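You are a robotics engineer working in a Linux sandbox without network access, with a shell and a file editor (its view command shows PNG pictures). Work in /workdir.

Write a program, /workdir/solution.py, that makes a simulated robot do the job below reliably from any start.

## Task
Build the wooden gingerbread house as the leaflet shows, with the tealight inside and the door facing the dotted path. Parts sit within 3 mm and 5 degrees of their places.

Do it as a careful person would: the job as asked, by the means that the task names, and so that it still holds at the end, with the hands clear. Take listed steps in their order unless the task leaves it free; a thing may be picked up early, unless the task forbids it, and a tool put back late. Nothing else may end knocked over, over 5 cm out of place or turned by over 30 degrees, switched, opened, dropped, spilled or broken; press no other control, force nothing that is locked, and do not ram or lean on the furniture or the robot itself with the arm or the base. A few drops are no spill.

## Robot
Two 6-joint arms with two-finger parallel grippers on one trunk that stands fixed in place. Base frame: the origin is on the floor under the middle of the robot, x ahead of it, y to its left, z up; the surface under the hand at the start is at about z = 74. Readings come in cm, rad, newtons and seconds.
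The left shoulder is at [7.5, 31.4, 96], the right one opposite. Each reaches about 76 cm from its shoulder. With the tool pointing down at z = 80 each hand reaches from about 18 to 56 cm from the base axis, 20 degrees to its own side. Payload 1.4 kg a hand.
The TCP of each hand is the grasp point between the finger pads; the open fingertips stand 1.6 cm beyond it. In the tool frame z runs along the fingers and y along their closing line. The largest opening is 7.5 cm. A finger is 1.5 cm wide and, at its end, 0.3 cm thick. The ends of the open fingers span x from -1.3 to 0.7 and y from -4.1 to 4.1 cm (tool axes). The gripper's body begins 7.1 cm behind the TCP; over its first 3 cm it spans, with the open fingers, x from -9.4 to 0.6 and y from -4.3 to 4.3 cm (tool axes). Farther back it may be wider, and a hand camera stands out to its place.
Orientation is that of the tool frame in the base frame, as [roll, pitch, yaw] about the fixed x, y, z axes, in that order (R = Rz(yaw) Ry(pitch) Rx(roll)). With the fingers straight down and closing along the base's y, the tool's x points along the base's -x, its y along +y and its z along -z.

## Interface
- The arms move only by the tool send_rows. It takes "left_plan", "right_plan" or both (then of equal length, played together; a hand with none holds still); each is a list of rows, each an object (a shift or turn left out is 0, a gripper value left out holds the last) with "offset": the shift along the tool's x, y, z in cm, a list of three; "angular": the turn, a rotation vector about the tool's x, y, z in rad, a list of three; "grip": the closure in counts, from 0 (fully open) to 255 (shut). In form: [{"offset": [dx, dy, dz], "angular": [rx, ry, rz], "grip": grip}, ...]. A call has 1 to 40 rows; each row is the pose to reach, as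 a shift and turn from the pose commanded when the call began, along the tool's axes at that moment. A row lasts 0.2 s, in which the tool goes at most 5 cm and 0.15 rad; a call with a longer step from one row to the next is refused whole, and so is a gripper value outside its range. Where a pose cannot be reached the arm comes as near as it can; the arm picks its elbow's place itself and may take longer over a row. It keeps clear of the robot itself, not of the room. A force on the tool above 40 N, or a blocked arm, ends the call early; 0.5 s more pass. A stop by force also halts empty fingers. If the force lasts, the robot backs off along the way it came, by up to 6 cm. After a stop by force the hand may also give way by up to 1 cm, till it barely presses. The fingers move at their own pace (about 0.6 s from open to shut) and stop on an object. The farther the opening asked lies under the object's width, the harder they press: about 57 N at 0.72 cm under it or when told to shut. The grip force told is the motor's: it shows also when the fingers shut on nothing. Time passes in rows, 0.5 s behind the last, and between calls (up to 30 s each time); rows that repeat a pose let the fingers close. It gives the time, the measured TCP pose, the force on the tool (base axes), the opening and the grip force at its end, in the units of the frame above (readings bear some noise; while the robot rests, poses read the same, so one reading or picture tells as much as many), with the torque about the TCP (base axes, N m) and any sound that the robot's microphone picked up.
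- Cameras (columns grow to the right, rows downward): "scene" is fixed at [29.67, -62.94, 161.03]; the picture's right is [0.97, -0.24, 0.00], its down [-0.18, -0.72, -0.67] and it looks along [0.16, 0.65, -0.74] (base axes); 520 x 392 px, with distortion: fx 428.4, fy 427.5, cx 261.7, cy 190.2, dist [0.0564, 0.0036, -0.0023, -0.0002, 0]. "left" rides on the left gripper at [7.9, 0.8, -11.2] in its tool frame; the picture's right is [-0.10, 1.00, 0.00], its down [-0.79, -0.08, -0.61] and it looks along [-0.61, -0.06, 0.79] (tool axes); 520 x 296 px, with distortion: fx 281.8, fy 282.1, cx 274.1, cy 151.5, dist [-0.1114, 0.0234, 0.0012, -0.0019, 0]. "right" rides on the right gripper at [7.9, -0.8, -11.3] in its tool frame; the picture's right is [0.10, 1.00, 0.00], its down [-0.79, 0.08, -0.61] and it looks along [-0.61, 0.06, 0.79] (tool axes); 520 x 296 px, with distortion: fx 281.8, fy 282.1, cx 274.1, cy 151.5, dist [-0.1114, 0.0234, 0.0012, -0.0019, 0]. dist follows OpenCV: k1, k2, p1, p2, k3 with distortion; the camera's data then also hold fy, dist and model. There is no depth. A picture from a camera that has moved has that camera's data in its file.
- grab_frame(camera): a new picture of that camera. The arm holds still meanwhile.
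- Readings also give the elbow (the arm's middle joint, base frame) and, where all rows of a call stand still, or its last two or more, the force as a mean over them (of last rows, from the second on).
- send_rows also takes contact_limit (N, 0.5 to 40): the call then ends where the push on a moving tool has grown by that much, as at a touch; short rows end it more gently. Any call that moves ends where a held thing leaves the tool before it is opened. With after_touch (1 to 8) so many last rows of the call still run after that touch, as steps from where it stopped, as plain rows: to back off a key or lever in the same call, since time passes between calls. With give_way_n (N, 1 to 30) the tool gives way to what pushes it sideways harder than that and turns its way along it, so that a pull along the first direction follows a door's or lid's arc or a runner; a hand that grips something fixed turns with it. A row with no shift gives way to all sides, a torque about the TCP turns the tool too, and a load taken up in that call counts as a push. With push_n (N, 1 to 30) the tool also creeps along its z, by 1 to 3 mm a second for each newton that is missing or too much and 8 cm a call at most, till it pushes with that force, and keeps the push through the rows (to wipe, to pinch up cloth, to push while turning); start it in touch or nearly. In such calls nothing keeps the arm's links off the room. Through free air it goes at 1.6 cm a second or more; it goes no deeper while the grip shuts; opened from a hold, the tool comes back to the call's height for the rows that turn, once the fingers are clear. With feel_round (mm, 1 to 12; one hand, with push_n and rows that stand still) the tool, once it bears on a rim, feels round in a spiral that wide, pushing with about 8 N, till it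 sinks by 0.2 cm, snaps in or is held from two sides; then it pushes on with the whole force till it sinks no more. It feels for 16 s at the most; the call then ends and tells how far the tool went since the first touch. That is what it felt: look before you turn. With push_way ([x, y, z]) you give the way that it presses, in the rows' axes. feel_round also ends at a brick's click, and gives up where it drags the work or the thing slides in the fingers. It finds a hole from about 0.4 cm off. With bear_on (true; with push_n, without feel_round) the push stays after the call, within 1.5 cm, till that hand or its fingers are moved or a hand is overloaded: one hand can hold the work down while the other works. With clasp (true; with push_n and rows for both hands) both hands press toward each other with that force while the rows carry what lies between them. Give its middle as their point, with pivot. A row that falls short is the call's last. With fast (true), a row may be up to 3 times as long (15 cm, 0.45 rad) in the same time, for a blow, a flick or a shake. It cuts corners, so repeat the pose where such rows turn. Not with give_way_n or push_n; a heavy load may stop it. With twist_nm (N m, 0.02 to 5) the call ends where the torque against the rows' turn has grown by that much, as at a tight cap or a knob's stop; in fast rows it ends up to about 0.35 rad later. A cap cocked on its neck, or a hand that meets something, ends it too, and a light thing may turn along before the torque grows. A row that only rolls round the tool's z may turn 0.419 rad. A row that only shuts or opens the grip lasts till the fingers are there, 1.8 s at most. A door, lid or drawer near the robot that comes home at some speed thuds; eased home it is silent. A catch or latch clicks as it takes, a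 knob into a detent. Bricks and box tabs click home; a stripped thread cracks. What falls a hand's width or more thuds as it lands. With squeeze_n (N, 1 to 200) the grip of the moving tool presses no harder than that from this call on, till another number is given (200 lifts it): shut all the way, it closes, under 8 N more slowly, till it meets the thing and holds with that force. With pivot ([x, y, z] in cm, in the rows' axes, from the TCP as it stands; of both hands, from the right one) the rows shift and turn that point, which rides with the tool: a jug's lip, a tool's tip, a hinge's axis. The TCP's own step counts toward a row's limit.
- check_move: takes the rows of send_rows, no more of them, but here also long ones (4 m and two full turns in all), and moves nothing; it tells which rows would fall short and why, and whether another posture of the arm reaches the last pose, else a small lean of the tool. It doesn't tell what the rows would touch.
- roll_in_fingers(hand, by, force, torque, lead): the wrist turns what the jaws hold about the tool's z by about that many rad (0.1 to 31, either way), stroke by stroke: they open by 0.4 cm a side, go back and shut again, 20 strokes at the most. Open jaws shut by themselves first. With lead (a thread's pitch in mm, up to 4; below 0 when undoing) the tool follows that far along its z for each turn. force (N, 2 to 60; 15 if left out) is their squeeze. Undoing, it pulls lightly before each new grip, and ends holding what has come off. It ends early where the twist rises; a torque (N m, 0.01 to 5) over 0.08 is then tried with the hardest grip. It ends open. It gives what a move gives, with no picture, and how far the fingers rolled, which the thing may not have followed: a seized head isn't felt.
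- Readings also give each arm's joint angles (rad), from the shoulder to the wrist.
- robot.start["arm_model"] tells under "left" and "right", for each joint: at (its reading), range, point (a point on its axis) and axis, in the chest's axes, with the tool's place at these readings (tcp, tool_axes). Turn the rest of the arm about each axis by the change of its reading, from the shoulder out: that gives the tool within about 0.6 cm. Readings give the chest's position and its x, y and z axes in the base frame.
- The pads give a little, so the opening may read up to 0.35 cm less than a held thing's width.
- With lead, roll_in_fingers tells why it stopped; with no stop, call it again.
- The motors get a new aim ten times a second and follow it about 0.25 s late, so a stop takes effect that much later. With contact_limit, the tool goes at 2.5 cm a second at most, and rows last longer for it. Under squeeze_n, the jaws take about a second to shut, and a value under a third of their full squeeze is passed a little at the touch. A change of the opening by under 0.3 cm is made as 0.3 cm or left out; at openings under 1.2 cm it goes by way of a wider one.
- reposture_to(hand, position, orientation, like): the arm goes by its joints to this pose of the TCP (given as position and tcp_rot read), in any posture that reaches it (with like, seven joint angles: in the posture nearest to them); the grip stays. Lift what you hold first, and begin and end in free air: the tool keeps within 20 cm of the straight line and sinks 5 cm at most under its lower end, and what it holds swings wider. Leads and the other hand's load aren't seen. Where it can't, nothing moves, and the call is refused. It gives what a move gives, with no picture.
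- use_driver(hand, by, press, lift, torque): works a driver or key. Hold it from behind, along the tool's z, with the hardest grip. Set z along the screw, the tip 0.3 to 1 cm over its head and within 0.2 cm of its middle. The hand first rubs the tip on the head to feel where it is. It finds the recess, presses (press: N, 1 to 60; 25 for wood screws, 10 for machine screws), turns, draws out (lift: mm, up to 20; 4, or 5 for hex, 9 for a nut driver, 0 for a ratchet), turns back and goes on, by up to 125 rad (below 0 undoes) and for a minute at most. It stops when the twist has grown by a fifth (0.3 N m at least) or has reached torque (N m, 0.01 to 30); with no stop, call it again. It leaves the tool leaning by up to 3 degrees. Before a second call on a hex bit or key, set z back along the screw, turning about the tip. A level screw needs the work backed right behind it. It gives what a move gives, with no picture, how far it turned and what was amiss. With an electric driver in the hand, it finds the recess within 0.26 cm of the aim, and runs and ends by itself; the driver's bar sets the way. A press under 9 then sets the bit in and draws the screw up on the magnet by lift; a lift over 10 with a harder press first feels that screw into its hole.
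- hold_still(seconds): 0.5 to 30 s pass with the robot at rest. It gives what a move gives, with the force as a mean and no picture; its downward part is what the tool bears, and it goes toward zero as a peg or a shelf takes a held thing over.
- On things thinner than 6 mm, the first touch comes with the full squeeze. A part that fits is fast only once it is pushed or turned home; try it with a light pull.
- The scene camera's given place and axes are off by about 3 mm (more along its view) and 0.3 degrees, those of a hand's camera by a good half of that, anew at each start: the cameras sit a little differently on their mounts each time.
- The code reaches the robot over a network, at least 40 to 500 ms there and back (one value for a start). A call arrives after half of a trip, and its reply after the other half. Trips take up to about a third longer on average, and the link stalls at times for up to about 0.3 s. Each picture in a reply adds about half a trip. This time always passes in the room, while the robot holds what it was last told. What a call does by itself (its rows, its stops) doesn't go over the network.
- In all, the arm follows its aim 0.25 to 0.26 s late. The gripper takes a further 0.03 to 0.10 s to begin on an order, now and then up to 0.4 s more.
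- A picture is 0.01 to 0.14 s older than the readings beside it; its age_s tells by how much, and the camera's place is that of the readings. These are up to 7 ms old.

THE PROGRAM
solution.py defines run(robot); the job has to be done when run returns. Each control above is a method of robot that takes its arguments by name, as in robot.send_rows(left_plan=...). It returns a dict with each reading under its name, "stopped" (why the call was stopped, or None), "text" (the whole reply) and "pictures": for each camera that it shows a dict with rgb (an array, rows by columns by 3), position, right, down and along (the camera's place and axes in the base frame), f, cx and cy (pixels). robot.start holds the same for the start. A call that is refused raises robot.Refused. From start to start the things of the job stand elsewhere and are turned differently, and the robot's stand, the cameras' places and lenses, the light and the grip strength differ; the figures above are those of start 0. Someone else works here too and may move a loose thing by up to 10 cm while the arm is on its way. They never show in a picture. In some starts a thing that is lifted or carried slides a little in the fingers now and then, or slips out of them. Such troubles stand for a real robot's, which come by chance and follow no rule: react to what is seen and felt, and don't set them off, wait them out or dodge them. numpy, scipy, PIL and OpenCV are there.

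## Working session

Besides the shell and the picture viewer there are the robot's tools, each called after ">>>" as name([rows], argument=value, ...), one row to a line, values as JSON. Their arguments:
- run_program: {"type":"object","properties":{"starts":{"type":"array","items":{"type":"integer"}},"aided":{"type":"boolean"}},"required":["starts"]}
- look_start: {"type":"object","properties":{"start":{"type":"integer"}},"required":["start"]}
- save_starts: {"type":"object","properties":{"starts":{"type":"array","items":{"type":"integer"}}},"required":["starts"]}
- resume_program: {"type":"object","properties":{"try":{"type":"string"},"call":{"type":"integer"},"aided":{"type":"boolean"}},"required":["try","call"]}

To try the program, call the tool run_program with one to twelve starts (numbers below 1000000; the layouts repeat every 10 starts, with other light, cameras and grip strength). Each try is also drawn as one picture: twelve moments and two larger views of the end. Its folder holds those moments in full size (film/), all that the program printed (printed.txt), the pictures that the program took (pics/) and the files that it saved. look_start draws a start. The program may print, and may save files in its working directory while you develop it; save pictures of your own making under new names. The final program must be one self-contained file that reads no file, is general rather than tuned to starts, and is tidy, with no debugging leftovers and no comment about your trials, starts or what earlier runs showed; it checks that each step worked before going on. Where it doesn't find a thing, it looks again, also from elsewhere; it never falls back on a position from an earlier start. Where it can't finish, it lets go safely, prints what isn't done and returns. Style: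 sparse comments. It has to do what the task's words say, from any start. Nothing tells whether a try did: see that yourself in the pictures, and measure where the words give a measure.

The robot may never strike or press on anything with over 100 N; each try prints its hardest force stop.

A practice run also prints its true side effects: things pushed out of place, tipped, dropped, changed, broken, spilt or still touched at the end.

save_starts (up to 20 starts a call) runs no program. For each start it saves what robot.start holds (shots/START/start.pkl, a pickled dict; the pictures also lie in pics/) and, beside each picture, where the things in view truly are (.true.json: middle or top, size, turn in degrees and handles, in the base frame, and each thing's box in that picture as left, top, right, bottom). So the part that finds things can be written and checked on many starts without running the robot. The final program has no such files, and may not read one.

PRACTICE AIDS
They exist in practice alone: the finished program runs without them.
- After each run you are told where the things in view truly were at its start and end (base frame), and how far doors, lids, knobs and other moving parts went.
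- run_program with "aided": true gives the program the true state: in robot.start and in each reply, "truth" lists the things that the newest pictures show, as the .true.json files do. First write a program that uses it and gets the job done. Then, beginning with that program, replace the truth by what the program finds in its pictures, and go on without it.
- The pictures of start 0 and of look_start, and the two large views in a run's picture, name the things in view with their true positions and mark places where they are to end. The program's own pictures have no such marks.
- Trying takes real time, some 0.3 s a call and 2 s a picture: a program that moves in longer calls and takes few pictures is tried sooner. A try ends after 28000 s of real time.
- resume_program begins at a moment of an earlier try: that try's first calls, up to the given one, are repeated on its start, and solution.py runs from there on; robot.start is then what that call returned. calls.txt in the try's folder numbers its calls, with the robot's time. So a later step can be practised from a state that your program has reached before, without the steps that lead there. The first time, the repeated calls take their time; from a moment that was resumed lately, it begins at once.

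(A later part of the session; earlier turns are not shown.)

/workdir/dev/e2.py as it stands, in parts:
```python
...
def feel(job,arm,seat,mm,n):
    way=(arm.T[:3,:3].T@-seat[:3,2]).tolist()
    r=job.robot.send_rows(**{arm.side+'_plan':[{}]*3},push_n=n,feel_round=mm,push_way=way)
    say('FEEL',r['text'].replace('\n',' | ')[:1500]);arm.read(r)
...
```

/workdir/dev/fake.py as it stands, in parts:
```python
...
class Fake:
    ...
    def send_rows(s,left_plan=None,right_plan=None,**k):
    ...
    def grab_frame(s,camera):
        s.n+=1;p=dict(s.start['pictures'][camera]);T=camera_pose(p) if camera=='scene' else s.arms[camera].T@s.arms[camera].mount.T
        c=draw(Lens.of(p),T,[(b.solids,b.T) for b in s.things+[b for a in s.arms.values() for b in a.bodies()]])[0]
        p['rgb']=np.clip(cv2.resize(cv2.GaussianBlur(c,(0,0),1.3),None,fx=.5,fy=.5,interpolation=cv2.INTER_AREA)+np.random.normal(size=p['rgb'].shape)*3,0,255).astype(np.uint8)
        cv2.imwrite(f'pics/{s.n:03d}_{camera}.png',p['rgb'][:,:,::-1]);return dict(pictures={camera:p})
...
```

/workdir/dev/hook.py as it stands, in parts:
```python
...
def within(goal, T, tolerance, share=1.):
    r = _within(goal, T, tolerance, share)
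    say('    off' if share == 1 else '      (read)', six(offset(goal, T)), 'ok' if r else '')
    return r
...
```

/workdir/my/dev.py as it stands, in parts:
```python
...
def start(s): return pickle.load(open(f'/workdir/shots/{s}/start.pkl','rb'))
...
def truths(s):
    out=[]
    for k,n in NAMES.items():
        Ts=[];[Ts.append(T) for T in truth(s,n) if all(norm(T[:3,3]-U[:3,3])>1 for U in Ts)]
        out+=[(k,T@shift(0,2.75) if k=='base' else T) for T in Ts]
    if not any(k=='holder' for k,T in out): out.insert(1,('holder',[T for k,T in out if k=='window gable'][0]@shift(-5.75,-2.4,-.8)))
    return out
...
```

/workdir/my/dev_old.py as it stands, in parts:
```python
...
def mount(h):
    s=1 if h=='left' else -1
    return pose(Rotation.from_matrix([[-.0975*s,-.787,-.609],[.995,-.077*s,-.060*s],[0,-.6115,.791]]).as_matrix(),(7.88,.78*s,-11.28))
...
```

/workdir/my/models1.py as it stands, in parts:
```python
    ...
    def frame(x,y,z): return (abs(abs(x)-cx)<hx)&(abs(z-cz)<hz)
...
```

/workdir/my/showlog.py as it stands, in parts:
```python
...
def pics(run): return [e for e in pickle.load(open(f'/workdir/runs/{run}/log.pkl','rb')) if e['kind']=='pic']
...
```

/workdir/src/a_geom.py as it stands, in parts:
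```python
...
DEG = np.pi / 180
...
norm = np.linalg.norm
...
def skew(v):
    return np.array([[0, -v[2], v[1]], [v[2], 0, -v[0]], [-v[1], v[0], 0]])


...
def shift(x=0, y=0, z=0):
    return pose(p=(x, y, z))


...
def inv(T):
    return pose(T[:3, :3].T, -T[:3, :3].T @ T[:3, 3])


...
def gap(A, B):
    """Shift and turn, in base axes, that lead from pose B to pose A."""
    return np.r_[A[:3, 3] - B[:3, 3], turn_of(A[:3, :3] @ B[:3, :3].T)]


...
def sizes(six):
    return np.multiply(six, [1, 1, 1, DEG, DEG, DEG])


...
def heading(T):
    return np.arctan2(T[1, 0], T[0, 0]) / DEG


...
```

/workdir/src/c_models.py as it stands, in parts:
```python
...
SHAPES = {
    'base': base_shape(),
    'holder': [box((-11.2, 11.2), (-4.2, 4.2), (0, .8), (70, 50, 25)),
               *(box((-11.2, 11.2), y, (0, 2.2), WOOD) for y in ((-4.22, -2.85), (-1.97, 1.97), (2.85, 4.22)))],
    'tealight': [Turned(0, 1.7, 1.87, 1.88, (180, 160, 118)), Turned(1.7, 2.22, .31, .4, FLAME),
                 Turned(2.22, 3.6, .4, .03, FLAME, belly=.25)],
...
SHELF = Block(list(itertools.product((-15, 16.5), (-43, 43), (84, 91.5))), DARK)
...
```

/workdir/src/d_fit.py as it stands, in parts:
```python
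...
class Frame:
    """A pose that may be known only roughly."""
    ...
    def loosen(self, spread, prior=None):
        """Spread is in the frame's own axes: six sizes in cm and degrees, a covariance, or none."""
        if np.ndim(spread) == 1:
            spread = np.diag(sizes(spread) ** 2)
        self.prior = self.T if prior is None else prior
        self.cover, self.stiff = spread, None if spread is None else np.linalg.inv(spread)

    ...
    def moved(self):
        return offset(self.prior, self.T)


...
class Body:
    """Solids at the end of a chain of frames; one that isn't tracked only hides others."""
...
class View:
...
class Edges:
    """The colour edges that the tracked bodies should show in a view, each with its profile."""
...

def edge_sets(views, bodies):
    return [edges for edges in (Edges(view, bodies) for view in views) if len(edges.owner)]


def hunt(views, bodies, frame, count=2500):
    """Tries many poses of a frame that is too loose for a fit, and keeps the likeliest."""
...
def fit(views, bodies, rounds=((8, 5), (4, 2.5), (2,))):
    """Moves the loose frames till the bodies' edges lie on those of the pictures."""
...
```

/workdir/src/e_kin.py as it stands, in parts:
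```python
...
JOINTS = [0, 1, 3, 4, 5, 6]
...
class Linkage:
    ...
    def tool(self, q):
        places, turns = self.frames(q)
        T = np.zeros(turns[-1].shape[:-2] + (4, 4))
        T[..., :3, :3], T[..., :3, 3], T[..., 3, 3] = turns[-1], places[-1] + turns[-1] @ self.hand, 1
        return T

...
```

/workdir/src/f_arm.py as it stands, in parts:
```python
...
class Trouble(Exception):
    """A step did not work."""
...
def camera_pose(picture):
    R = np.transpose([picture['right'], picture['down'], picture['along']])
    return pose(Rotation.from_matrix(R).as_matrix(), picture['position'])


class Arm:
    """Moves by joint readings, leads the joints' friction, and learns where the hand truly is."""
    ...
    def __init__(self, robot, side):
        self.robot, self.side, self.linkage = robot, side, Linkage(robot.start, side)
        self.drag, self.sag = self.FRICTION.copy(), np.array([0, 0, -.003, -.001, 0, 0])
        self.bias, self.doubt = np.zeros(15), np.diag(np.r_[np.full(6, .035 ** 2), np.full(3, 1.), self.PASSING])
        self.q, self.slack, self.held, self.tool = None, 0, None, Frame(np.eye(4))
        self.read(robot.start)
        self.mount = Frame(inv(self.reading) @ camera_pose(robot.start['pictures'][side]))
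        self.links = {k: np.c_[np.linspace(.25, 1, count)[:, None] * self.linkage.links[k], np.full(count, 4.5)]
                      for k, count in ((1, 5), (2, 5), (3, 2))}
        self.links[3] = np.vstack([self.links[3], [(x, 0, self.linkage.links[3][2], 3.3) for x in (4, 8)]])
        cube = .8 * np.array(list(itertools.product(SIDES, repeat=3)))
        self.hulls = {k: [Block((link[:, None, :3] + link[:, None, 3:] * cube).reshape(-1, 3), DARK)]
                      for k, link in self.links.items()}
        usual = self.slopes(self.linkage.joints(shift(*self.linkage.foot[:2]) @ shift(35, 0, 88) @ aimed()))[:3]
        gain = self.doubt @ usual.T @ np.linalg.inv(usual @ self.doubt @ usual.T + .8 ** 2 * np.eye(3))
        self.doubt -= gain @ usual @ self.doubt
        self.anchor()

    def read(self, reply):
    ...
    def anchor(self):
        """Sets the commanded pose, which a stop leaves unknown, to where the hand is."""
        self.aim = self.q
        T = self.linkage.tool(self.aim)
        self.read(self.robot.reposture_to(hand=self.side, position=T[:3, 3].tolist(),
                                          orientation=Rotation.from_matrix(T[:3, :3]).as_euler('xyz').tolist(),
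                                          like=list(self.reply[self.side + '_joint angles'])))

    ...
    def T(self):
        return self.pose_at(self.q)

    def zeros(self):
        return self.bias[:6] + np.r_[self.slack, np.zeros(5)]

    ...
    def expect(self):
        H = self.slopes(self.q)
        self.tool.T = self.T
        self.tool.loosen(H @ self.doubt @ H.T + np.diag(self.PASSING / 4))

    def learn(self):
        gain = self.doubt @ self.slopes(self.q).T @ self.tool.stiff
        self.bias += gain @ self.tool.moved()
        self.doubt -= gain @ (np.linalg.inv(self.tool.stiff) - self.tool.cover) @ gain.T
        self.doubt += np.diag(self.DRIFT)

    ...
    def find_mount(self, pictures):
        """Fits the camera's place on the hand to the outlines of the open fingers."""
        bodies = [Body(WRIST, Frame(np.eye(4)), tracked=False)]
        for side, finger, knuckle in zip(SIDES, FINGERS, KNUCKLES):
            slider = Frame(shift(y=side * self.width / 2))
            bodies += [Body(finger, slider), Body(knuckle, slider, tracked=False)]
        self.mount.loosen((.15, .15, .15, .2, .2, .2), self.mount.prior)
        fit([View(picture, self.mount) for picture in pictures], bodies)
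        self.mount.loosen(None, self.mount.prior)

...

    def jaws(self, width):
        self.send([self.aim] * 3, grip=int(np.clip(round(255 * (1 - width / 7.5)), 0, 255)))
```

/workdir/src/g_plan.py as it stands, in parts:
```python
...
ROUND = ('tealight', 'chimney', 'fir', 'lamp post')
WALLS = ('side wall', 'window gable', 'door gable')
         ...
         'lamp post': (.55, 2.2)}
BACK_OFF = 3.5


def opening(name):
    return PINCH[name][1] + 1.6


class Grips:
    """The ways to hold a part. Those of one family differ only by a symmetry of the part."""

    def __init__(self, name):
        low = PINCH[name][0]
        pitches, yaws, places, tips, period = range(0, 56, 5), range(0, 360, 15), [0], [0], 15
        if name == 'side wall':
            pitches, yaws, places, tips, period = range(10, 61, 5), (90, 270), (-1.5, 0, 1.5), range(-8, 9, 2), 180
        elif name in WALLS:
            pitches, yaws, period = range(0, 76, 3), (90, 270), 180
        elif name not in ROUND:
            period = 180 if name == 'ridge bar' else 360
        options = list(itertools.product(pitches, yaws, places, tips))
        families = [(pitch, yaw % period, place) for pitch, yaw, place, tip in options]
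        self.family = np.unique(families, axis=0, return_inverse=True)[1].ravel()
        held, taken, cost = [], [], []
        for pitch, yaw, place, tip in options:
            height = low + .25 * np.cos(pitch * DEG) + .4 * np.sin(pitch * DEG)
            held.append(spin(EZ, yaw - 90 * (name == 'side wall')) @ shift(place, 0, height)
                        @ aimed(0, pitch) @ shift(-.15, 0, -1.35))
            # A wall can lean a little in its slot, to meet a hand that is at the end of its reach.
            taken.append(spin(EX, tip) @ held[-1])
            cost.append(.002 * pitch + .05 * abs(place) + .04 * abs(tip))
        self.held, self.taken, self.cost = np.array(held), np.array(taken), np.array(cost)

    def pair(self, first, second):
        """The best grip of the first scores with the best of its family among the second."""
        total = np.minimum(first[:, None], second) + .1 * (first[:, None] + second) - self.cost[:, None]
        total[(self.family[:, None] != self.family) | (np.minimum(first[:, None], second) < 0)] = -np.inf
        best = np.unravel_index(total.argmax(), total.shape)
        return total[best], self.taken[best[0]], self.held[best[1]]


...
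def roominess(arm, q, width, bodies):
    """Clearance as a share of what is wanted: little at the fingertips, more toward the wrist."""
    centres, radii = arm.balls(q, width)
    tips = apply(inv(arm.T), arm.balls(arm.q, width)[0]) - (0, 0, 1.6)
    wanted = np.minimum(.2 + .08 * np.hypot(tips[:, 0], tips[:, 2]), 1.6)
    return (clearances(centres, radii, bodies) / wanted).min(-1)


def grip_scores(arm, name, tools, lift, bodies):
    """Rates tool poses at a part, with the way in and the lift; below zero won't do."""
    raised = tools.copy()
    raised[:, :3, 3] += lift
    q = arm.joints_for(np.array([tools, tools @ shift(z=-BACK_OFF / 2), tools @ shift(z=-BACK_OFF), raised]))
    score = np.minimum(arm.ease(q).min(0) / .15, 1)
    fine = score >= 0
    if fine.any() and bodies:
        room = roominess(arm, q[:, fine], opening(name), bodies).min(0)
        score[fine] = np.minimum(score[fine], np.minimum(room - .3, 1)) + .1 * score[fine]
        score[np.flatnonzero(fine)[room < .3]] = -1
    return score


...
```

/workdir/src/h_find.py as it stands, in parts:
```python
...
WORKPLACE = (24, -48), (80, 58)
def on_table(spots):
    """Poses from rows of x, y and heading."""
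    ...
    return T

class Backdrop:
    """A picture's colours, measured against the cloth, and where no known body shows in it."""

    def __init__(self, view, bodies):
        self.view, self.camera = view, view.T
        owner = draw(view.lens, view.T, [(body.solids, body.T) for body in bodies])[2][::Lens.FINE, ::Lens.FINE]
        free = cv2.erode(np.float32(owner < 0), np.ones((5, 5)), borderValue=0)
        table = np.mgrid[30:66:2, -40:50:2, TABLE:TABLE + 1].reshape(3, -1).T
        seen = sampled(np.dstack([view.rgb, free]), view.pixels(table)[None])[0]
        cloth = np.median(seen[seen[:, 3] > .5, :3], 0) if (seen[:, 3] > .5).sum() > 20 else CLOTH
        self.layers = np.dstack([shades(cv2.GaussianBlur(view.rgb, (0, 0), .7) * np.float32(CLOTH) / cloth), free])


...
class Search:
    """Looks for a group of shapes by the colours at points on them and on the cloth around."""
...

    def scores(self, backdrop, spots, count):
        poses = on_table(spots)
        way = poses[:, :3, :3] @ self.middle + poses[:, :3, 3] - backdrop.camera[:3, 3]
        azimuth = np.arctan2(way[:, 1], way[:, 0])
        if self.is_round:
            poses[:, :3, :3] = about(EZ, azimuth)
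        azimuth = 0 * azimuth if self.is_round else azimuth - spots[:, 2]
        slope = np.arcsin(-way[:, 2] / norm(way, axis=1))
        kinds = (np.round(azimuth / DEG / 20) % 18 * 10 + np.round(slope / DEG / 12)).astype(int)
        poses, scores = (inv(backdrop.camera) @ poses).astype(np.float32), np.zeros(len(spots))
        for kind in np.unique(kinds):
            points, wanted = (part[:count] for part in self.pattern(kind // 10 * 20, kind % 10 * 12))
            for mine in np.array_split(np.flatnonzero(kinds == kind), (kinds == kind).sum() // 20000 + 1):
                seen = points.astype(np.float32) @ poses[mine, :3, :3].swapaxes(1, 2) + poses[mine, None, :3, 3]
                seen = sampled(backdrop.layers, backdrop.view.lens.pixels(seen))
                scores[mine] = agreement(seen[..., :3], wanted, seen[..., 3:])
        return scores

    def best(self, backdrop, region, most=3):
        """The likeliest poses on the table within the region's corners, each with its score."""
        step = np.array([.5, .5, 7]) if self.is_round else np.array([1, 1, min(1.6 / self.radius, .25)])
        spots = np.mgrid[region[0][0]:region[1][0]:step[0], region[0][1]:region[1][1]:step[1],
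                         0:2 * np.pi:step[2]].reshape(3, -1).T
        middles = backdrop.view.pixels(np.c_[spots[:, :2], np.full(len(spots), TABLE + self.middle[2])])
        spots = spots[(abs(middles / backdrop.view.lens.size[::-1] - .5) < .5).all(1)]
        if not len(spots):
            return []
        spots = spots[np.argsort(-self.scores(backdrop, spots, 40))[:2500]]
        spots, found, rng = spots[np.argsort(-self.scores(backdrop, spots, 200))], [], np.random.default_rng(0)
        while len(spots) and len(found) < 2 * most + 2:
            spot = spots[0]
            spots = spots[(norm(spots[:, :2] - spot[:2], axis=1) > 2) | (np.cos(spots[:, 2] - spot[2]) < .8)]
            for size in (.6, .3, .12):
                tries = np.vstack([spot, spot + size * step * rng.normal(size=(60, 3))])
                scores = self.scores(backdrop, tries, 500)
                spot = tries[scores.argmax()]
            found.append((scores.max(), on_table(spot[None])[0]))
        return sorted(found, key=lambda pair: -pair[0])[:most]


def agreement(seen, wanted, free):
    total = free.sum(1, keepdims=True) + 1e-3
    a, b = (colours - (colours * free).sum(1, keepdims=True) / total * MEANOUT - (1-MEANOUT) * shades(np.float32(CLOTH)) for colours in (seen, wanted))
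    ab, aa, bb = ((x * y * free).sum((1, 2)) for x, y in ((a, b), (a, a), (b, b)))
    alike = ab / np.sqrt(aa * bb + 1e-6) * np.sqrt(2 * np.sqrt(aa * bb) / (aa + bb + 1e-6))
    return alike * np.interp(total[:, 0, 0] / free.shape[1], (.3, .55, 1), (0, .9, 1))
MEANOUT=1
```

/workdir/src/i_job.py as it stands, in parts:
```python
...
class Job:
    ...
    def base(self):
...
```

```bash
cd /workdir && export OMP_NUM_THREADS=1 OPENBLAS_NUM_THREADS=1 && python -c "
from my.dev import *
for s in range(10): print(s,len(truths(s)),[n for n in SHAPES if n not in [m for m,T in truths(s)]])
print([(m,T[:3,3],heading(T)) for m,T in truths(6)][:3])
"; (python -m my.det1 1 "range(100,105)" 3 > /tmp/a.txt 2>&1 &) ; python -m my.det1 1 "range(105,110)" 3 > /tmp/b.txt 2>&1; sleep 5; cat /tmp/a.txt /tmp/b.txt | grep -v ' 5 base'
```

```text
0 14 []
1 14 []
2 14 []
3 14 []
4 14 []
5 14 []
6 14 []
7 14 []
8 14 []
9 14 []
[('base', array([57.55,  3.3 , 74.  ]), np.float64(-90.0)), ('holder', array([58.51, 28.42, 74.  ]), np.float64(-85.0)), ('tealight', array([38.3, 11.2, 74. ]), np.float64(-59.00000000000001))]
100 7 base 67/52 hold 74/47 teal 95/60 roof  0/37 ridg  0/69 chim  0/69 fir 86/51 lamp 87/51 8s
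100 9 base 50/45 hold 71/51 teal 92/50 roof  0/39 ridg  0/71 chim  0/64 fir  0/52 lamp  0/51 7s
101 7 base 53/46 hold 58/55 teal 93/63 roof 83/70 ridg  0/53 chim  0/70 fir 86/46 lamp 88/52 7s
101 9 base 49/44 hold 50/50 teal 65/48 roof 79/ 0 ridg  0/52 chim  0/60 fir  0/48 lamp  0/44 6s
102 7 base 60/53 hold 70/57 teal 93/66 roof 90/ 0 ridg  0/52 chim  0/70 fir 84/51 lamp 93/54 8s
102 9 base 49/46 hold 55/47 teal 90/52 roof 88/62 ridg  0/40 chim  0/61 fir  0/56 lamp  0/67 6s
103 7 base 75/53 hold 75/50 teal 95/62 roof  0/59 ridg 73/67 chim  0/77 fir 80/51 lamp 97/53 7s
103 9 base 61/50 hold 78/57 teal 90/47 roof  0/52 ridg  0/72 chim  0/62 fir  0/54 lamp  0/51 6s
104 7 base 76/47 hold 79/58 teal 95/56 roof 88/62 ridg 77/ 0 chim 89/76 fir 85/51 lamp 94/53 7s
104 9 base 65/44 hold 67/51 teal 92/46 roof 89/67 ridg 62/50 chim 90/61 fir  0/48 lamp  0/53 6s
105 7 base 78/59 hold 67/49 teal 91/63 roof 90/ 0 ridg 39/42 chim  0/74 fir 81/47 lamp 96/54 7s
105 9 base 71/55 hold 60/62 teal 89/56 roof 90/66 ridg 43/44 chim  0/61 fir 77/59 lamp  0/52 6s
106 7 base 80/52 hold 77/59 teal 96/60 roof 86/63 ridg 48/47 chim 86/70 fir 82/53 lamp 96/59 7s
106 9 base 77/53 hold 76/45 teal 95/49 roof 87/ 0 ridg  0/58 chim 89/66 fir  0/53 lamp  0/51 7s
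107 7 base 72/50 hold 79/57 teal 93/63 roof 85/66 ridg 69/68 chim  0/62 fir 74/51 lamp 83/47 7s
107 9 base 62/44 hold 70/49 teal 94/49 roof 86/ 0 ridg  0/48 chim  0/61 fir  0/52 lamp  0/55 7s
108 7 base 78/53 hold 78/57 teal 95/55 roof  0/54 ridg 84/ 0 chim  0/75 fir 86/52 lamp 90/51 8s
108 9 base 84/63 hold 59/59 teal  0/56 roof 89/62 ridg 69/ 0 chim  0/61 fir  0/49 lamp  0/52 6s
109 7 base 76/48 hold 79/52 teal 94/60 roof 89/63 ridg  0/48 chim  0/67 fir 82/49 lamp 96/46 7s
109 9 base 74/53 hold 82/49 teal 89/55 roof 92/68 ridg  0/54 chim  0/63 fir  0/55 lamp  0/55 6s
```

```bash
cd /workdir && grep -n "c41[0-9]\|c42[0-9]\|c43[0-3]" runs/013_start7/log.txt | cut -c1-210 | sed 's/baseb.*| r/ r/' | head -50; sed -n 420,428p runs/013_start7/calls.txt
```

```text
555:  550 c410    look right+left baseb:335/371 holdh:248/300 doorg:327/338 roofp:214/236 roofp:79/121 ridgb:384/454 firf:46/48 firf:55/55 lampp:48/55 | l[0.02 0.03 0.00 -0.0 0.0 0.0] r[0.04 -0.10 -0.03 0.2 0.1
556:  550 c410     built tealight [0.00 0.00 0.00 -0.0 0.0 -0.0]
557:  550 c410     built side wall [0.00 0.00 0.00 -0.0 -0.0 -0.0]
558:  550 c410     built side wall [0.00 0.00 0.00 -0.0 -0.0 0.0]
559:  550 c410     built window gable [-0.00 -0.01 0.03 0.3 -0.1 0.0]
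560:  550 c410     built door gable [-0.01 -0.04 0.02 0.0 -0.1 -0.1]
561:  550 c410     built roof panel [0.07 0.03 -0.00 0.2 -0.3 -0.2]
562:  550 c410     built roof panel [0.11 0.02 0.03 0.1 -0.3 -0.5]
563:  550 c410     built ridge bar [-0.09 0.00 0.04 0.1 0.6 -0.0]
564:  550 c410  STEP 8
565:  550 c410  PICK right chimney [ 71.54 -29.13  74.  ] tool z [ 0.71  0.02 -0.71]
566:  551 c411    jaws right 4.18 -> 4.15 0.1
567:  553 c412    travel right 2 to [ 65.63 -29.23  81.71] qerr [ -1  -1   2   5  -9 -11]
568:  554 c413    look right chimc:210/213 | r[0.01 0.07 -0.02 -0.1 0.0 0.0] | base [0.00 0.00 
569:  554 c414      slide [0.18 0.29 -3.60 -0.8 0.2 -0.6] -> [-0.01 0.01 -0.04 -0.0 -0.2 -0.3] F [-4.4, 0.5, 0.3]
570:  554 c414        (read) [-0.01 0.01 -0.04 -0.0 -0.2 -0.3] ok
571:  555 c415    look right chimc:243/250 | r[-0.06 0.03 -0.03 -0.1 -0.0 0.1] | base [0.00 0.00 
572:  555 c415      off [-0.09 0.07 -0.04 -0.1 -0.2 -0.3] ok
573:  556 c416      slide [-0.09 0.07 -3.54 -0.1 -0.2 -0.3] -> [-0.11 -0.05 -0.07 0.1 -0.3 -0.2] F [-5.6, -0.2, 0.5]
574:  556 c416        (read) [-0.11 -0.05 -0.07 0.1 -0.3 -0.2] 
575:  557 c417        (read) [0.05 -0.01 -0.10 0.1 0.1 0.4] 
576:  557 c418        (read) [-0.11 -0.00 -0.06 0.1 -0.3 0.5] 
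577:  559 c420    look right chimc:244/290 | r[-0.01 -0.01 -0.00 -0.0 -0.0 0.0] | base [0.00 0.00 
578:  559 c420      off [0.05 -0.06 -0.09 0.2 0.1 0.6] ok
579:  559 c421    jaws right 0 -> 2.4 57.8
580:  560 c422      slide [1.06 -0.01 1.06 0.0 0.0 0.0] -> [0.21 -0.00 0.23 0.0 0.2 -0.0] F [12.2, -0.1, -0.9]
581:  561 c423    look right chimc:218/272 | r[0.00 0.00 0.00 0.0 0.0 0.0] | base [0.00 0.00  | held[0.10 0.03 0.06 -0.8 -1.1 0.0]
582:  561 c423  INSERT chimney
583:  561 c423      part [29.16 20.50 -12.14 -0.8 -1.2 18.2]
584:  564 c424    travel right 2 to [51.5  -1.46 93.28] qerr [-21   4 -11  23  22 -49]
585:  570 c425    travel left 2 to [56.85 14.68 90.58] qerr [  2  -8  13 -12   6  14]
586:  570 c425    watcher left [58.84 27.41 95.31] [-0.18 -0.94 -0.3 ]
587:  572 c427    look right+left baseb:283/314 sidew:175/176 roofp:10/93 roofp:310/420 ridgb:106/235 chimc:216/341 | l[-0.06 0.14 -0.09 -0.1 0.0 -0.0] r[0.04 0.09 -0.01 -0.1 0.0 0.0] | base [0.12 -0.11 | held[
588:  572 c427      part [1.86 0.81 3.06 -0.6 -3.5 -0.3]
589:  574 c428      slide [-1.80 -1.35 -0.01 2.7 -0.4 -2.3] -> [0.18 0.10 0.03 0.2 0.2 -0.1] F [1.0, 1.8, -0.5]
590:  574 c428        (read) [-0.12 -0.09 -0.15 -0.2 -0.2 -0.1] 
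591:  575 c429        (read) [-0.21 -0.11 -0.15 -0.2 0.2 -0.4] 
592:  576 c430        (read) [-0.17 -0.08 -0.13 -0.1 0.1 -0.5] 
593:  579 c433    look right+left baseb:296/322 sidew:169/172 roofp:87/100 roofp:447/487 ridgb:256/286 chimc:276/349 | l[-0.01 0.15 -0.05 -0.1 0.0 0.1] r[0.25 -0.04 0.02 -0.1 0.1 -0.2] | base [0.00 0.05  | held
594:  579 c433      part [-0.03 -0.34 1.52 0.4 -0.2 -0.3]
595:  579 c433      off [-0.03 -0.34 -0.28 0.4 -0.2 -0.3] 
596:  579 c433        (read) [-0.03 -0.34 -0.28 0.4 -0.2 -0.3] 
420 997.1 s grab_frame
421 999.2 s send_rows
422 1001.9 s send_rows
423 1002.3 s grab_frame
424 1009.8 s send_rows
425 1020.3 s send_rows
426 1020.7 s grab_frame
427 1021.2 s grab_frame
428 1025.2 s send_rows
```

```bash
cd /workdir && cp -r src /tmp/src_old && python - <<'EOF'
import re
p='src/h_find.py';s=open(p).read()
s=s[:s.index('def agreement')]+'''def agreement(seen, wanted, free):
    """How alike in pattern and contrast the free samples are, and what share of them is free."""
    total = free.sum(1, keepdims=True) + 1e-3
    a, b = (colours - (colours * free).sum(1, keepdims=True) / total for colours in (seen, wanted))
    ab, aa, bb = ((x * y * free).sum((1, 2)) + 1e-6 for x, y in ((a, b), (a, a), (b, b)))
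    return ab / (aa * bb) ** .25 / np.sqrt((aa + bb) / 2), total[:, 0, 0] / free.shape[1]
'''
s=s.replace('''    def scores(self, backdrop, spots, count):
        poses = on_table(spots)
''','''    def compare(self, backdrop, spots, count=500):
        poses = on_table(spots)
''')
s=s.replace("poses, scores = (inv(backdrop.camera) @ poses).astype(np.float32), np.zeros(len(spots))","poses, results = (inv(backdrop.camera) @ poses).astype(np.float32), np.zeros((2, len(spots)))")
s=s.replace('''                scores[mine] = agreement(seen[..., :3], wanted, seen[..., 3:])
        return scores
''','''                results[:, mine] = agreement(seen[..., :3], wanted, seen[..., 3:])
        return results

    def scores(self, backdrop, spots, count=500):
        alike, shown = self.compare(backdrop, spots, count)
        return alike * np.interp(shown, (.3, .55, 1), (0, .9, 1))
''')
s=s.replace("self.scores(backdrop, tries, 500)","self.scores(backdrop, tries)")
s=s.replace('''class Backdrop:''','''def spot_of(T):
    return np.array([[*T[:2, 3], heading(T) * DEG]])


class Backdrop:''')
open(p,'w').write(s)

p='src/g_plan.py';s=open(p).read()
s=s.replace('''class Grips:
''','''def period(name):
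    """The least turn about its z, in degrees, that leaves a part as it was."""
    return 15 if name in ROUND else 360 if name == 'roof panel' else 180


class Grips:
''')
s=s.replace("pitches, yaws, places, tips, period = range(0, 56, 5), range(0, 360, 15), [0], [0], 15","pitches, yaws, places, tips = range(0, 56, 5), range(0, 360, 15), [0], [0]")
s=s.replace("pitches, yaws, places, tips, period = range(10, 61, 5), (90, 270), (-1.5, 0, 1.5), range(-8, 9, 2), 180","pitches, yaws, places, tips = range(10, 61, 5), (90, 270), (-1.5, 0, 1.5), range(-8, 9, 2)")
s=s.replace('''            pitches, yaws, period = range(0, 76, 3), (90, 270), 180
        elif name not in ROUND:
            period = 180 if name == 'ridge bar' else 360
''','''            pitches, yaws = range(0, 76, 3), (90, 270)
''')
s=s.replace("yaw % period, place","yaw % period(name), place")
s=s.replace('''        best = np.unravel_index(total.argmax(), total.shape)
        return total[best], self.taken[best[0]], self.held[best[1]]
''','''        return total.max(), self.taken[total.max(1).argmax()]
''')
s=s.replace('''with the way in and the lift; below zero won't do."""''','''with the way in and the lift; below zero the margins are used up."""''')
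s=s.replace('''    fine = score >= 0
    if fine.any() and bodies:
        room = roominess(arm, q[:, fine], opening(name), bodies).min(0)
        score[fine] = np.minimum(score[fine], np.minimum(room - .3, 1)) + .1 * score[fine]
        score[np.flatnonzero(fine)[room < .3]] = -1
    return score
''','''    fine = score > NO_MARGIN
    if fine.any() and bodies:
        least = np.minimum(score[fine], roominess(arm, q[:, fine], opening(name), bodies).min(0) + NO_MARGIN)
        score[fine] = least + .1 * score[fine] * (least > 0)
    return score
''')
s=s.replace("BACK_OFF = 3.5\n","BACK_OFF, NO_MARGIN = 3.5, -.3\n")
open(p,'w').write(s)

p='src/f_arm.py';s=open(p).read()
s=s.replace("self.mount.loosen((.15, .15, .15, .2, .2, .2), self.mount.prior)","self.mount.loosen((.17, .17, .3, .2, .2, .2), self.mount.prior)")
s=s.replace("self.q, self.slack, self.held, self.tool = None, 0, None, Frame(np.eye(4))","self.q, self.slack, self.tool = None, 0, Frame(np.eye(4))\n        self.held = self.way_out = None")
s=s.replace('''    def jaws(self, width):
''','''    def feel(self, way):
        """Presses along the way and feels round till the held part sinks in."""
        self.read(self.robot.send_rows(**{self.side + '_plan': [{}] * 3}, push_n=10, feel_round=3,
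                                       push_way=(way @ self.T[:3, :3]).tolist()))
        self.anchor()

    def jaws(self, width):
''')
open(p,'w').write(s)
EOF
cat > src/i_see.py <<'EOF'


# ---------------------------------------------------------------- keeping track of the kit

KIT = ['base', 'holder', 'roof panel', 'roof panel', 'tealight', 'lamp post', 'fir', 'fir', 'ridge bar', 'chimney']
SLOTS = [('side wall', -5.8, -2.4), ('side wall', 5.8, -2.4), ('door gable', -5.8, 2.4), ('window gable', 5.8, 2.4)]
# How far a piece may be from where it is expected, in cm and degrees along its own axes.
ON_TABLE, IN_HOLDER = np.array([(.15, .15, .002, .01, .01, 1), (.3, .06, .02, 3, .3, 1)])
IN_HAND, IN_PLACE = np.array([(.1, .1, .1, 1, 1, 1), (.1, .1, .08, 1.2, 1.2, 1)])
SLIP = (.5, .03, .5, .7, 7, .7)


class Thing(Body):
    """A piece of the kit: on the table, in the holder, in a hand or on the base."""

    def __init__(self, name):
        self.name, self.frame, self.depth = name, Frame(np.eye(4)), 0
        super().__init__(SHAPES[name], self.frame)
        self.put(None, ON_TABLE)

    def put(self, under, play, home=None):
        self.frame.T = self.T if under is None else inv(under.T) @ self.T
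        self.chain = (self.frame,) if under is None else (under, self.frame)
        self.play, self.home = play * [1, 1, 1, 1, 1, .01 if self.name in ROUND else 1], home


def share(things):
    return sum(thing.matched for thing in things) / max(sum(thing.edges for thing in things), 1)


class Room:
    """Where the arms and the pieces are, as the pictures tell."""

    def __init__(self, robot):
        self.robot, self.built, self.minded = robot, [], None
        self.arms = {side: Arm(robot, side) for side in ('left', 'right')}
        self.scene = Frame(camera_pose(robot.start['pictures']['scene']), (.3, .3, .4, .3, .3, .3))
        self.things = [Thing(name) for name in KIT]
        self.lost, (self.base, self.holder) = list(self.things), self.things[:2]
        for name, x, y in SLOTS:
            self.things.append(Thing(name))
            self.things[-1].frame.T = self.things[-1].slot = shift(x, y, .8)
            self.things[-1].put(self.holder.frame, IN_HOLDER, shift(x, y, .8))

    def all(self, *names):
        return [thing for thing in self.things if thing.name in names]

    def riders(self, *carriers):
        return [thing for thing in self.things if any(carrier.frame in thing.chain for carrier in carriers)]

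    def other(self, arm):
        return next(other for other in self.arms.values() if other is not arm)

    def fixed(self, *left_out):
        return [thing for thing in self.things if thing not in left_out] + [Body([SHELF], Frame(np.eye(4)))]

    def bodies(self, *left_out):
        hidden = self.riders(*self.lost, *left_out)
        return [thing for thing in self.things if thing not in hidden] + [
            body for arm in self.arms.values() for body in arm.bodies()] + [Body([SHELF], Frame(np.eye(4)), tracked=False)]

    def picture(self, camera):
        for _ in range(3):
            reply, before = self.robot.grab_frame(camera=camera), [arm.q for arm in self.arms.values()]
            for arm in self.arms.values():
                arm.read(reply)
            if np.allclose(before, [arm.q for arm in self.arms.values()], atol=.006):
                break
        return reply['pictures'][camera]

    def view(self, camera, picture):
        chain = (self.arms[camera].tool, self.arms[camera].mount) if camera in self.arms else (self.scene,)
        return View(picture, *chain)

    def look(self, *cameras):
        """Updates all poses from new pictures; a change that spoils the plan is trouble."""
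        before = {thing: thing.T for thing in self.things if len(thing.chain) == 1 and thing not in self.lost}
        self.study([self.view(camera, self.picture(camera)) for camera in cameras])
        for thing, T in before.items() if self.minded else ():
            if norm(gap(thing.T, T)[:3]) > 1.5 or thing in self.lost and self.minded in self.riders(thing):
                raise Trouble(f'the {thing.name} has moved')

    def study(self, views):
        for thing in self.things:
            thing.frame.loosen(thing.play, thing.home)
        for arm in self.arms.values():
            arm.expect()
        for view in views:
            if len(view.chain) > 1 and np.trace(view.chain[0].cover[:3, :3]) > .25 ** 2:
                hunt([view], self.bodies(), view.chain[0])
        fit(views, self.bodies())
        for arm in self.arms.values():
            if arm.held:
                self.follow_slip(views, arm.held)
        self.lost += [thing for thing in self.things if thing not in self.lost and self.gone(views, thing)]
        for thing in [thing for thing in self.things if thing in self.lost]:
            if thing is self.base or self.base not in self.lost:
                self.seek(views, thing)
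        self.sort_gables(views)
        for arm in self.arms.values():
            arm.learn()

    def backup(self):
        """Returns a call that undoes all changes of pose from now on."""
        items = self.things + [thing.frame for thing in self.things] + [arm.tool for arm in self.arms.values()]
        saved = [(item, dict(vars(item))) for item in items + [self.scene]]
        return lambda: [vars(item).update(values) for item, values in saved]

    def follow_slip(self, views, part):
        undo, before, back = self.backup(), part.matched, inv(part.frame.T)
        carry = np.kron(np.eye(2), back[:3, :3])
        carry[:3, 3:] = skew(back[:3, 3]) @ back[:3, :3]
        part.frame.loosen(carry @ np.diag(sizes(SLIP) ** 2) @ carry.T)
        hunt(views, self.bodies(), part.frame)
        if not within(part.frame.prior, part.frame.T, 1.5 * IN_HAND):
            part.frame.loosen(2 * part.play)
            fit(views, self.bodies())
        if part.matched < 1.1 * before + 10:
            undo()

    def sort_gables(self, views):
        pair = self.all(*WALLS[1:])
        edges, before = sum(gable.edges for gable in pair), share(pair)
        if all(gable in self.riders(self.holder) for gable in pair) and edges > 150 and before < .8:
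            undo = self.backup()
            for gable, slot in zip(pair, [gable.slot for gable in pair[::-1]]):
                gable.slot = gable.home = gable.frame.T = slot
                gable.frame.loosen(gable.play)
            fit(views, self.bodies())
            if share(pair) < before + .12:
                undo()

    def search(self, thing):
        return Search([(rider.solids, inv(thing.T) @ rider.T) for rider in self.riders(thing)], thing.name in ROUND)

    def gone(self, views, thing):
        """Whether a thing on the table is plainly missing from its place."""
        group = self.riders(thing)
        edges = sum(rider.edges for rider in group)
        if len(thing.chain) > 1 or edges < 25 or share(group) > .5:
            return False
        search = self.search(thing)
        alike, shown = np.hstack([search.compare(Backdrop(view, self.bodies(thing)), spot_of(thing.T))
                                  for view in views])
        if (shown > .55).any():
            return alike[shown > .55].max() < .5
        return edges > 150 and share(group) < .25

    def seek(self, views, thing):
        """Searches the pictures for a lost thing; a likely place has to stand a fit."""
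        search, group, undo, found = self.search(thing), self.riders(thing), self.backup(), []
        for view in views:
            for score, T in search.best(Backdrop(view, self.bodies()), WORKPLACE):
                if score > (.42 if thing is self.base else .6):
                    thing.frame.T = T
                    thing.frame.loosen(thing.play * [10, 10, 1, 1, 1, 5])
                    fit(views, self.bodies() + group, ((10, 6), (5, 3), (3, 2)))
                    score = search.scores(Backdrop(view, self.bodies()), spot_of(thing.T))[0]
                    tell(thing, score, share(group))
                    if score > .68 and share(group) > .55:
                        found.append((score + share(group), self.backup()))
                    undo()
        if found:
            max(found, key=lambda pair: pair[0])[1]()
            self.lost.remove(thing)
def tell(*a): pass
EOF
cat > my/det2.py <<'EOF'
from my.dev import *
import my.dev as D
from dev.view import Run
use_scene=eval(sys.argv[2])
for s in eval(sys.argv[1]):
    R=Run(f'015_start{s}');tr=truths(s%10);job=R.job
    def err(t):
        e=[(norm(t.T[:2,3]-U[:2,3]),0 if t.name in ROUND else (heading(t.T)-heading(U)+90*(1+(t.name!='ridge bar')))%(180*(1+(t.name!='ridge bar')))-90*(1+(t.name!='ridge bar'))) for m,U in tr if m==t.name];return min(e)
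    def tell(t,sc,sh):
        e=err(t);open('/tmp/cands.txt','a').write('%d %d %s %.2f %.2f %d %.1f %.0f\n'%(s,c,t.name.split()[0],sc,sh,sum(r.edges for r in job.riders(t)),*e))
    D.tell=tell;out=[];pics=[R.pic(*R.looks[5]['pics'][0])][:0]
    for c in list(R.looks)[1-use_scene:]:
        r=R.looks[c];n,cam,p=r['pics'][0];t0=time.time()
        for h,a in job.arms.items():
            q=np.zeros(7);q[JOINTS]=r['after']['arms'][h]['q'];a.read(dict(a.reply,**{h+'_joint angles':q}))
        p=R.pic(n,cam,p)
        if cam!='scene': pics.append(p);job.arms[cam].find_mount(pics)
        job.study([job.view(cam,p)])
        out.append('%s(%.0fs)'%(''.join(t.name[0] for t in job.lost),time.time()-t0))
    print(s,' '.join(out),'|',' '.join('%s%.1f'%(t.name[0],err(t)[0]) for t in job.things if t not in job.riders(*job.lost)),'yaw %.1f'%err(job.base)[1],flush=True)
EOF
cat > src/j_job.py <<'EOF'


class Job(Room): pass
EOF
mv src/i_job.py /tmp/i_job_old.py
rm -f /tmp/cands.txt; export OMP_NUM_THREADS=1 OPENBLAS_NUM_THREADS=1
(python -m my.det2 "range(100,110)" 1 > /tmp/a.txt 2>&1 &) ; python -m my.det2 "range(100,110)" 0 > /tmp/b.txt 2>&1; sleep 8; cat /tmp/a.txt /tmp/b.txt
```

```text
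Traceback (most recent call last):
  File "/workdir/my/det2.py", line 18, in <module>
    job.study([job.view(cam,p)])
    ~~~~~~~~~^^^^^^^^^^^^^^^^^^^
  File "/workdir/src/i_see.py", line 91, in study
    fit(views, self.bodies())
    ~~~^^^^^^^^^^^^^^^^^^^^^^
  File "/workdir/src/d_fit.py", line 201, in fit
    sets = edge_sets(views, bodies)
  File "/workdir/src/d_fit.py", line 181, in edge_sets
    return [edges for edges in (Edges(view, bodies) for view in views) if len(edges.owner)]
                               ^^^^^^^^^^^^^^^^^^^^^^^^^^^^^^^^^^^^^^^
  File "/workdir/src/d_fit.py", line 181, in <genexpr>
    return [edges for edges in (Edges(view, bodies) for view in views) if len(edges.owner)]
                                ~~~~~^^^^^^^^^^^^^^
  File "/workdir/src/d_fit.py", line 79, in __init__
    corners = np.vstack([body.corners() for body in bodies if body.tracked])
ValueError: need at least one array to concatenate
Traceback (most recent call last):
  File "/workdir/my/det2.py", line 18, in <module>
    job.study([job.view(cam,p)])
    ~~~~~~~~~^^^^^^^^^^^^^^^^^^^
  File "/workdir/src/i_see.py", line 90, in study
    hunt([view], self.bodies(), view.chain[0])
    ~~~~^^^^^^^^^^^^^^^^^^^^^^^^^^^^^^^^^^^^^^
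  File "/workdir/src/d_fit.py", line 186, in hunt
    sets, rng, steps = edge_sets(views, bodies), np.random.default_rng(0), np.zeros((1, 6))
                       ~~~~~~~~~^^^^^^^^^^^^^^^
  File "/workdir/src/d_fit.py", line 181, in edge_sets
    return [edges for edges in (Edges(view, bodies) for view in views) if len(edges.owner)]
                               ^^^^^^^^^^^^^^^^^^^^^^^^^^^^^^^^^^^^^^^
  File "/workdir/src/d_fit.py", line 181, in <genexpr>
    return [edges for edges in (Edges(view, bodies) for view in views) if len(edges.owner)]
                                ~~~~~^^^^^^^^^^^^^^
  File "/workdir/src/d_fit.py", line 79, in __init__
    corners = np.vstack([body.corners() for body in bodies if body.tracked])
ValueError: need at least one array to concatenate
```

```bash
cd /workdir && python - <<'EOF'
p='src/d_fit.py';s=open(p).read()
s=s.replace('''def edge_sets(views, bodies):
    return [edges for edges in (Edges(view, bodies) for view in views) if len(edges.owner)]
''','''def edge_sets(views, bodies):
    sets = [Edges(view, bodies) for view in views if any(body.tracked for body in bodies)]
    return [edges for edges in sets if len(edges.owner)]
''')
open(p,'w').write(s)
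EOF
rm -f /tmp/cands.txt; export OMP_NUM_THREADS=1 OPENBLAS_NUM_THREADS=1
(python -m my.det2 "range(100,110)" 1 > /tmp/a.txt 2>&1 &) ; python -m my.det2 "range(100,110)" 0 > /tmp/b.txt 2>&1; sleep 8; cat /tmp/a.txt /tmp/b.txt
```

```text
100 (17s) (1s) (1s) (1s) (1s) | b0.8 h0.8 r0.8 r0.8 t0.8 l0.7 f0.7 f0.7 r1.0 c1.0 s0.7 s0.7 d0.7 w0.7 yaw -0.2
101 bhrrtlffrc(4s) rrc(15s) rrc(5s) rc(6s) rc(2s) | b1.1 h1.3 r0.9 t1.0 l1.3 f1.2 f1.0 r1.4 s1.4 s1.2 d1.5 w1.3 yaw -1.9
102 (17s) (1s) (1s) (1s) (1s) | b0.3 h0.2 r0.3 r0.3 t0.3 l0.2 f0.2 f0.3 r0.4 c0.4 s0.3 s0.3 d0.2 w0.3 yaw 0.0
103 h(15s) (5s) (1s) (1s) (1s) | b0.8 h0.9 r1.0 r0.9 t1.0 l0.9 f1.0 f0.9 r0.9 c0.9 s0.9 s0.9 d0.9 w0.9 yaw 0.1
104 bhrrtlffrc(3s) (19s) (1s) (1s) (1s) | b1.5 h1.7 r2.1 r1.4 t0.9 l1.8 f0.6 f1.0 r2.2 c2.6 s1.7 s1.5 d1.9 w1.7 yaw -3.0
105 f(18s) (2s) (1s) (1s) (1s) | b0.6 h0.4 r0.8 r0.7 t0.6 l0.5 f0.5 f0.5 r0.9 c0.8 s0.5 s0.5 d0.4 w0.5 yaw 0.4
106 (16s) (1s) (1s) (1s) (1s) | b0.9 h1.0 r0.8 r0.8 t0.8 l1.0 f0.9 f0.9 r0.7 c0.8 s1.0 s1.0 d1.1 w0.9 yaw -0.4
107 (16s) (1s) (1s) (1s) (1s) | b0.1 h0.1 r0.2 r0.2 t0.2 l0.2 f0.2 f0.1 r0.3 c0.1 s0.1 s0.2 d0.1 w0.2 yaw -0.4
108 (17s) (1s) (1s) (1s) (1s) | b0.3 h0.2 r0.4 r0.3 t0.3 l0.3 f0.3 f0.3 r0.2 c0.3 s0.3 s0.2 d0.3 w0.2 yaw -0.4
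109 f(16s) (2s) (1s) (1s) (1s) | b0.8 h0.7 r0.8 r0.8 t0.8 l0.8 f0.8 f0.8 r0.8 c0.8 s0.7 s0.8 d0.7 w0.8 yaw -0.1
100 rrc(17s) rrc(4s) rrc(4s) rrc(3s) | b1.6 h1.1 t0.8 l0.9 f0.5 f0.3 r2.8 s1.1 s1.0 d1.4 w1.3 yaw 3.0
101 rrc(16s) rrc(5s) rc(5s) rc(3s) | b1.3 h1.5 r1.7 t0.8 l1.4 f1.1 f0.9 r2.0 s1.5 s1.3 d1.7 w1.5 yaw -2.9
102 rc(15s) rc(2s) r(4s) r(2s) | b0.6 h0.2 r1.5 r1.1 t0.1 l0.3 f0.3 f0.1 c1.7 s0.3 s0.3 d0.4 w0.4 yaw -1.5
103 rrffc(15s) rrffc(5s) rrfc(5s) rrfc(4s) | b0.9 h1.0 t0.4 l0.9 f0.1 r1.7 s0.9 s0.8 d1.2 w1.0 yaw 2.3
104 (18s) (1s) (1s) (1s) | b1.5 h1.7 r2.1 r1.5 t0.9 l1.8 f0.6 f1.0 r2.1 c2.7 s1.7 s1.5 d1.9 w1.7 yaw -2.9
105 hrrc(16s) rc(9s) c(5s) c(1s) | b1.0 h1.5 r1.0 r0.9 t1.0 l1.2 f1.2 f0.9 r1.5 s1.6 s1.4 d1.6 w1.5 yaw -1.6
106 rr(19s) r(6s) (4s) (1s) | b0.9 h0.8 r1.4 r1.2 t0.4 l0.5 f0.3 f0.3 r1.3 c1.7 s0.7 s0.7 d0.9 w0.8 yaw 1.0
107 rlfc(16s) lfc(4s) (4s) (1s) | b0.7 h0.8 r0.7 r0.7 t0.6 l0.8 f0.7 f0.8 r0.5 c0.3 s0.7 s0.8 d0.8 w0.7 yaw -0.6
108 rrc(16s) c(6s) (2s) (1s) | b1.1 h1.9 r1.3 r2.0 t1.2 l1.6 f0.8 f1.3 r2.0 c2.4 s1.9 s1.7 d2.0 w2.0 yaw -3.1
109 rrc(15s) rrc(4s) rrc(4s) rrc(3s) | b2.2 h2.0 r2.9 t1.0 l1.7 f1.3 f0.9 s2.2 s1.7 d2.4 w2.0 yaw -4.0
```

```bash
cd /workdir && export OMP_NUM_THREADS=1 OPENBLAS_NUM_THREADS=1 && python - <<'EOF'
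import numpy as np
L=[l.split() for l in open('/tmp/cands.txt')]
for n in sorted({l[2] for l in L}):
    M=np.array([[float(x) for x in l[3:]] for l in L if l[2]==n]);ok=(M[:,3]<3.2)&(abs(M[:,4])<8)
    print(n,'true',' '.join('%.0f/%.0f'%(100*a,100*b) for a,b in sorted(M[ok,:2].tolist(),key=sum)[:9]),'| false',' '.join('%.0f/%.0f'%(100*a,100*b) for a,b in sorted(M[~ok,:2].tolist(),key=sum)[::-1][:6]))
EOF
cat > my/det3.py <<'EOF'
from my.dev import *
from dev.view import Run
for s in range(100,110):
    R=Run(f'015_start{s}');tr=truths(s%10);job=R.job;job.lost=[];left=list(tr)
    for t in job.things:
        if len(t.chain)==1:
            k=[i for i,(m,U) in enumerate(left) if m==t.name][0];t.frame.T=left.pop(k)[1]
    pics=[];out=[]
    for c in list(R.looks)[1:]:
        r=R.looks[c];n,cam,p=r['pics'][0]
        for h,a in job.arms.items():
            q=np.zeros(7);q[JOINTS]=r['after']['arms'][h]['q'];a.read(dict(a.reply,**{h+'_joint angles':q}))
        p=R.pic(n,cam,p);a=job.arms[cam];pics.append(p);a.find_mount(pics)
        job.base.play=job.base.play*.01
        job.study([job.view(cam,p)]);g=gap(a.tool.T,a.linkage.tool(a.q));out.append('%5.1f%5.1f%5.1f r%5.1f%5.1f%5.1f'%(*g[:3],*g[3:]/DEG))
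    print(s,' |'.join(out[:3]),(a.bias[:6]*1000).round(),a.bias[6:9].round(1),a.mount.moved()[:3].round(2))
EOF
python -m my.det3
```

```text
base true 57/68 56/73 73/88 71/95 71/95 72/94 78/89 78/89 74/94 | false 57/58 54/56 55/55 53/55 43/61 47/55
chimney true 34/80 80/100 80/100 87/95 82/100 82/100 89/93 89/94 83/100 | false 62/54 66/43 64/45 66/36 68/33 60/38
fir true 79/32 79/32 23/100 24/100 75/52 61/67 75/57 79/57 61/76 | false 
holder true 66/64 66/67 75/61 71/67 71/68 73/67 73/67 73/67 47/96 | false 62/40
lamp true 21/100 72/97 75/100 83/94 88/91 88/92 88/93 86/95 82/100 | false 61/47 53/45
ridge true 46/51 46/55 50/55 58/84 64/85 69/82 65/86 69/84 65/88 | false 59/54 44/61 57/46
roof true 64/100 64/100 85/95 85/96 82/99 85/96 85/96 86/98 86/98 | false 56/31 56/22 57/20 59/16 57/17 55/19
tealight true 82/85 83/100 84/100 90/95 85/100 87/100 94/93 92/96 88/100 | false 55/54 51/52 59/39 49/41 61/22 53/29
100  -0.0  0.4 -0.1 r  0.4  1.8 -2.9 |  0.0  0.7 -0.3 r  1.9  2.2 -2.8 |  0.1  0.2  0.0 r -0.9  0.6 -2.5 [-10.   4.   4.  23. -17. -58.] [ 0.5 -0.   0.2] [-0.1  -0.06  0.06]
101  -0.2  0.6  0.1 r -1.0  4.2  2.8 | -0.3  1.0 -0.5 r -0.9  4.1  2.1 | -0.2  0.0  0.3 r -2.5  3.7  3.0 [-23.   9.  -1.  53. -47.  28.] [0.9 0.2 0.2] [0.21 0.03 0.52]
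102  -0.1 -0.4  0.3 r  0.7 -4.4  0.4 | -0.3 -0.6  0.8 r -0.0 -4.2  0.8 | -0.2  0.2  0.1 r  2.4 -3.6 -0.1 [  9.   2.  -9. -55.  42.   8.] [-1.7 -0.1  0.2] [ 0.06 -0.05 -0.08]
103   0.1  0.5 -0.1 r  1.6  0.5 -2.8 |  0.1  0.5 -0.1 r  2.9  0.9 -2.8 |  0.1  0.2 -0.1 r  0.5  0.1 -3.0 [  0.   0.   6.  14.  11. -54.] [ 0.3 -0.2  0.1] [ 0.02 -0.06  0.45]
104  -0.3  0.1 -0.0 r -1.3  0.6  3.2 | -0.4  0.2 -0.2 r -1.8  0.7  2.5 | -0.2 -0.0  0.1 r -1.3  0.4  3.0 [-14.  -4.   3.  -0. -25.  41.] [-0.2  0.2  0. ] [-0.03 -0.13 -0.02]
105  -0.1  0.5 -0.1 r  0.5  2.0  1.4 | -0.2  0.8 -0.3 r  0.4  2.0  1.2 | -0.1  0.2  0.1 r -0.3  2.1  1.3 [ -6.   5.   8.  22. -10.  17.] [0.5 0.3 0.3] [-0.21  0.13  0.31]
106  -0.0  0.0  0.1 r  0.7 -0.4 -1.4 | -0.1  0.1  0.1 r  1.3 -0.0 -1.0 | -0.1  0.0  0.0 r  0.3 -0.6 -1.4 [ -4.   2.  -1.  -1.   6. -30.] [-0.3 -0.3  0.2] [ 0.14 -0.09  0.14]
107  -0.2 -0.5  0.1 r -0.2 -2.4 -0.7 | -0.4 -0.5  0.4 r -0.2 -2.2 -0.3 | -0.2 -0.0  0.1 r  0.7 -2.7 -0.7 [ -1.   2.  -2. -40.  11. -15.] [-1.3 -0.3  0.3] [ 0.08 -0.09  0.26]
108  -0.2 -0.0 -0.0 r -0.2 -0.2  2.8 | -0.3  0.0 -0.1 r -0.9 -0.1  2.4 | -0.2  0.0  0.1 r -0.3  0.1  2.7 [-7.  2.  1. -7. -5. 41.] [-0.3  0.1  0.2] [-0.21 -0.19 -0.4 ]
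109  -0.1  0.2 -0.1 r  1.5 -0.6  2.5 | -0.3  0.1  0.0 r  0.6 -0.8  2.5 | -0.3  0.2 -0.0 r  1.7  0.4  2.3 [ 1.  3. -1. -1. 27. 41.] [-0.3 -0.1  0.1] [ 0.08 -0.08  0.07]
```

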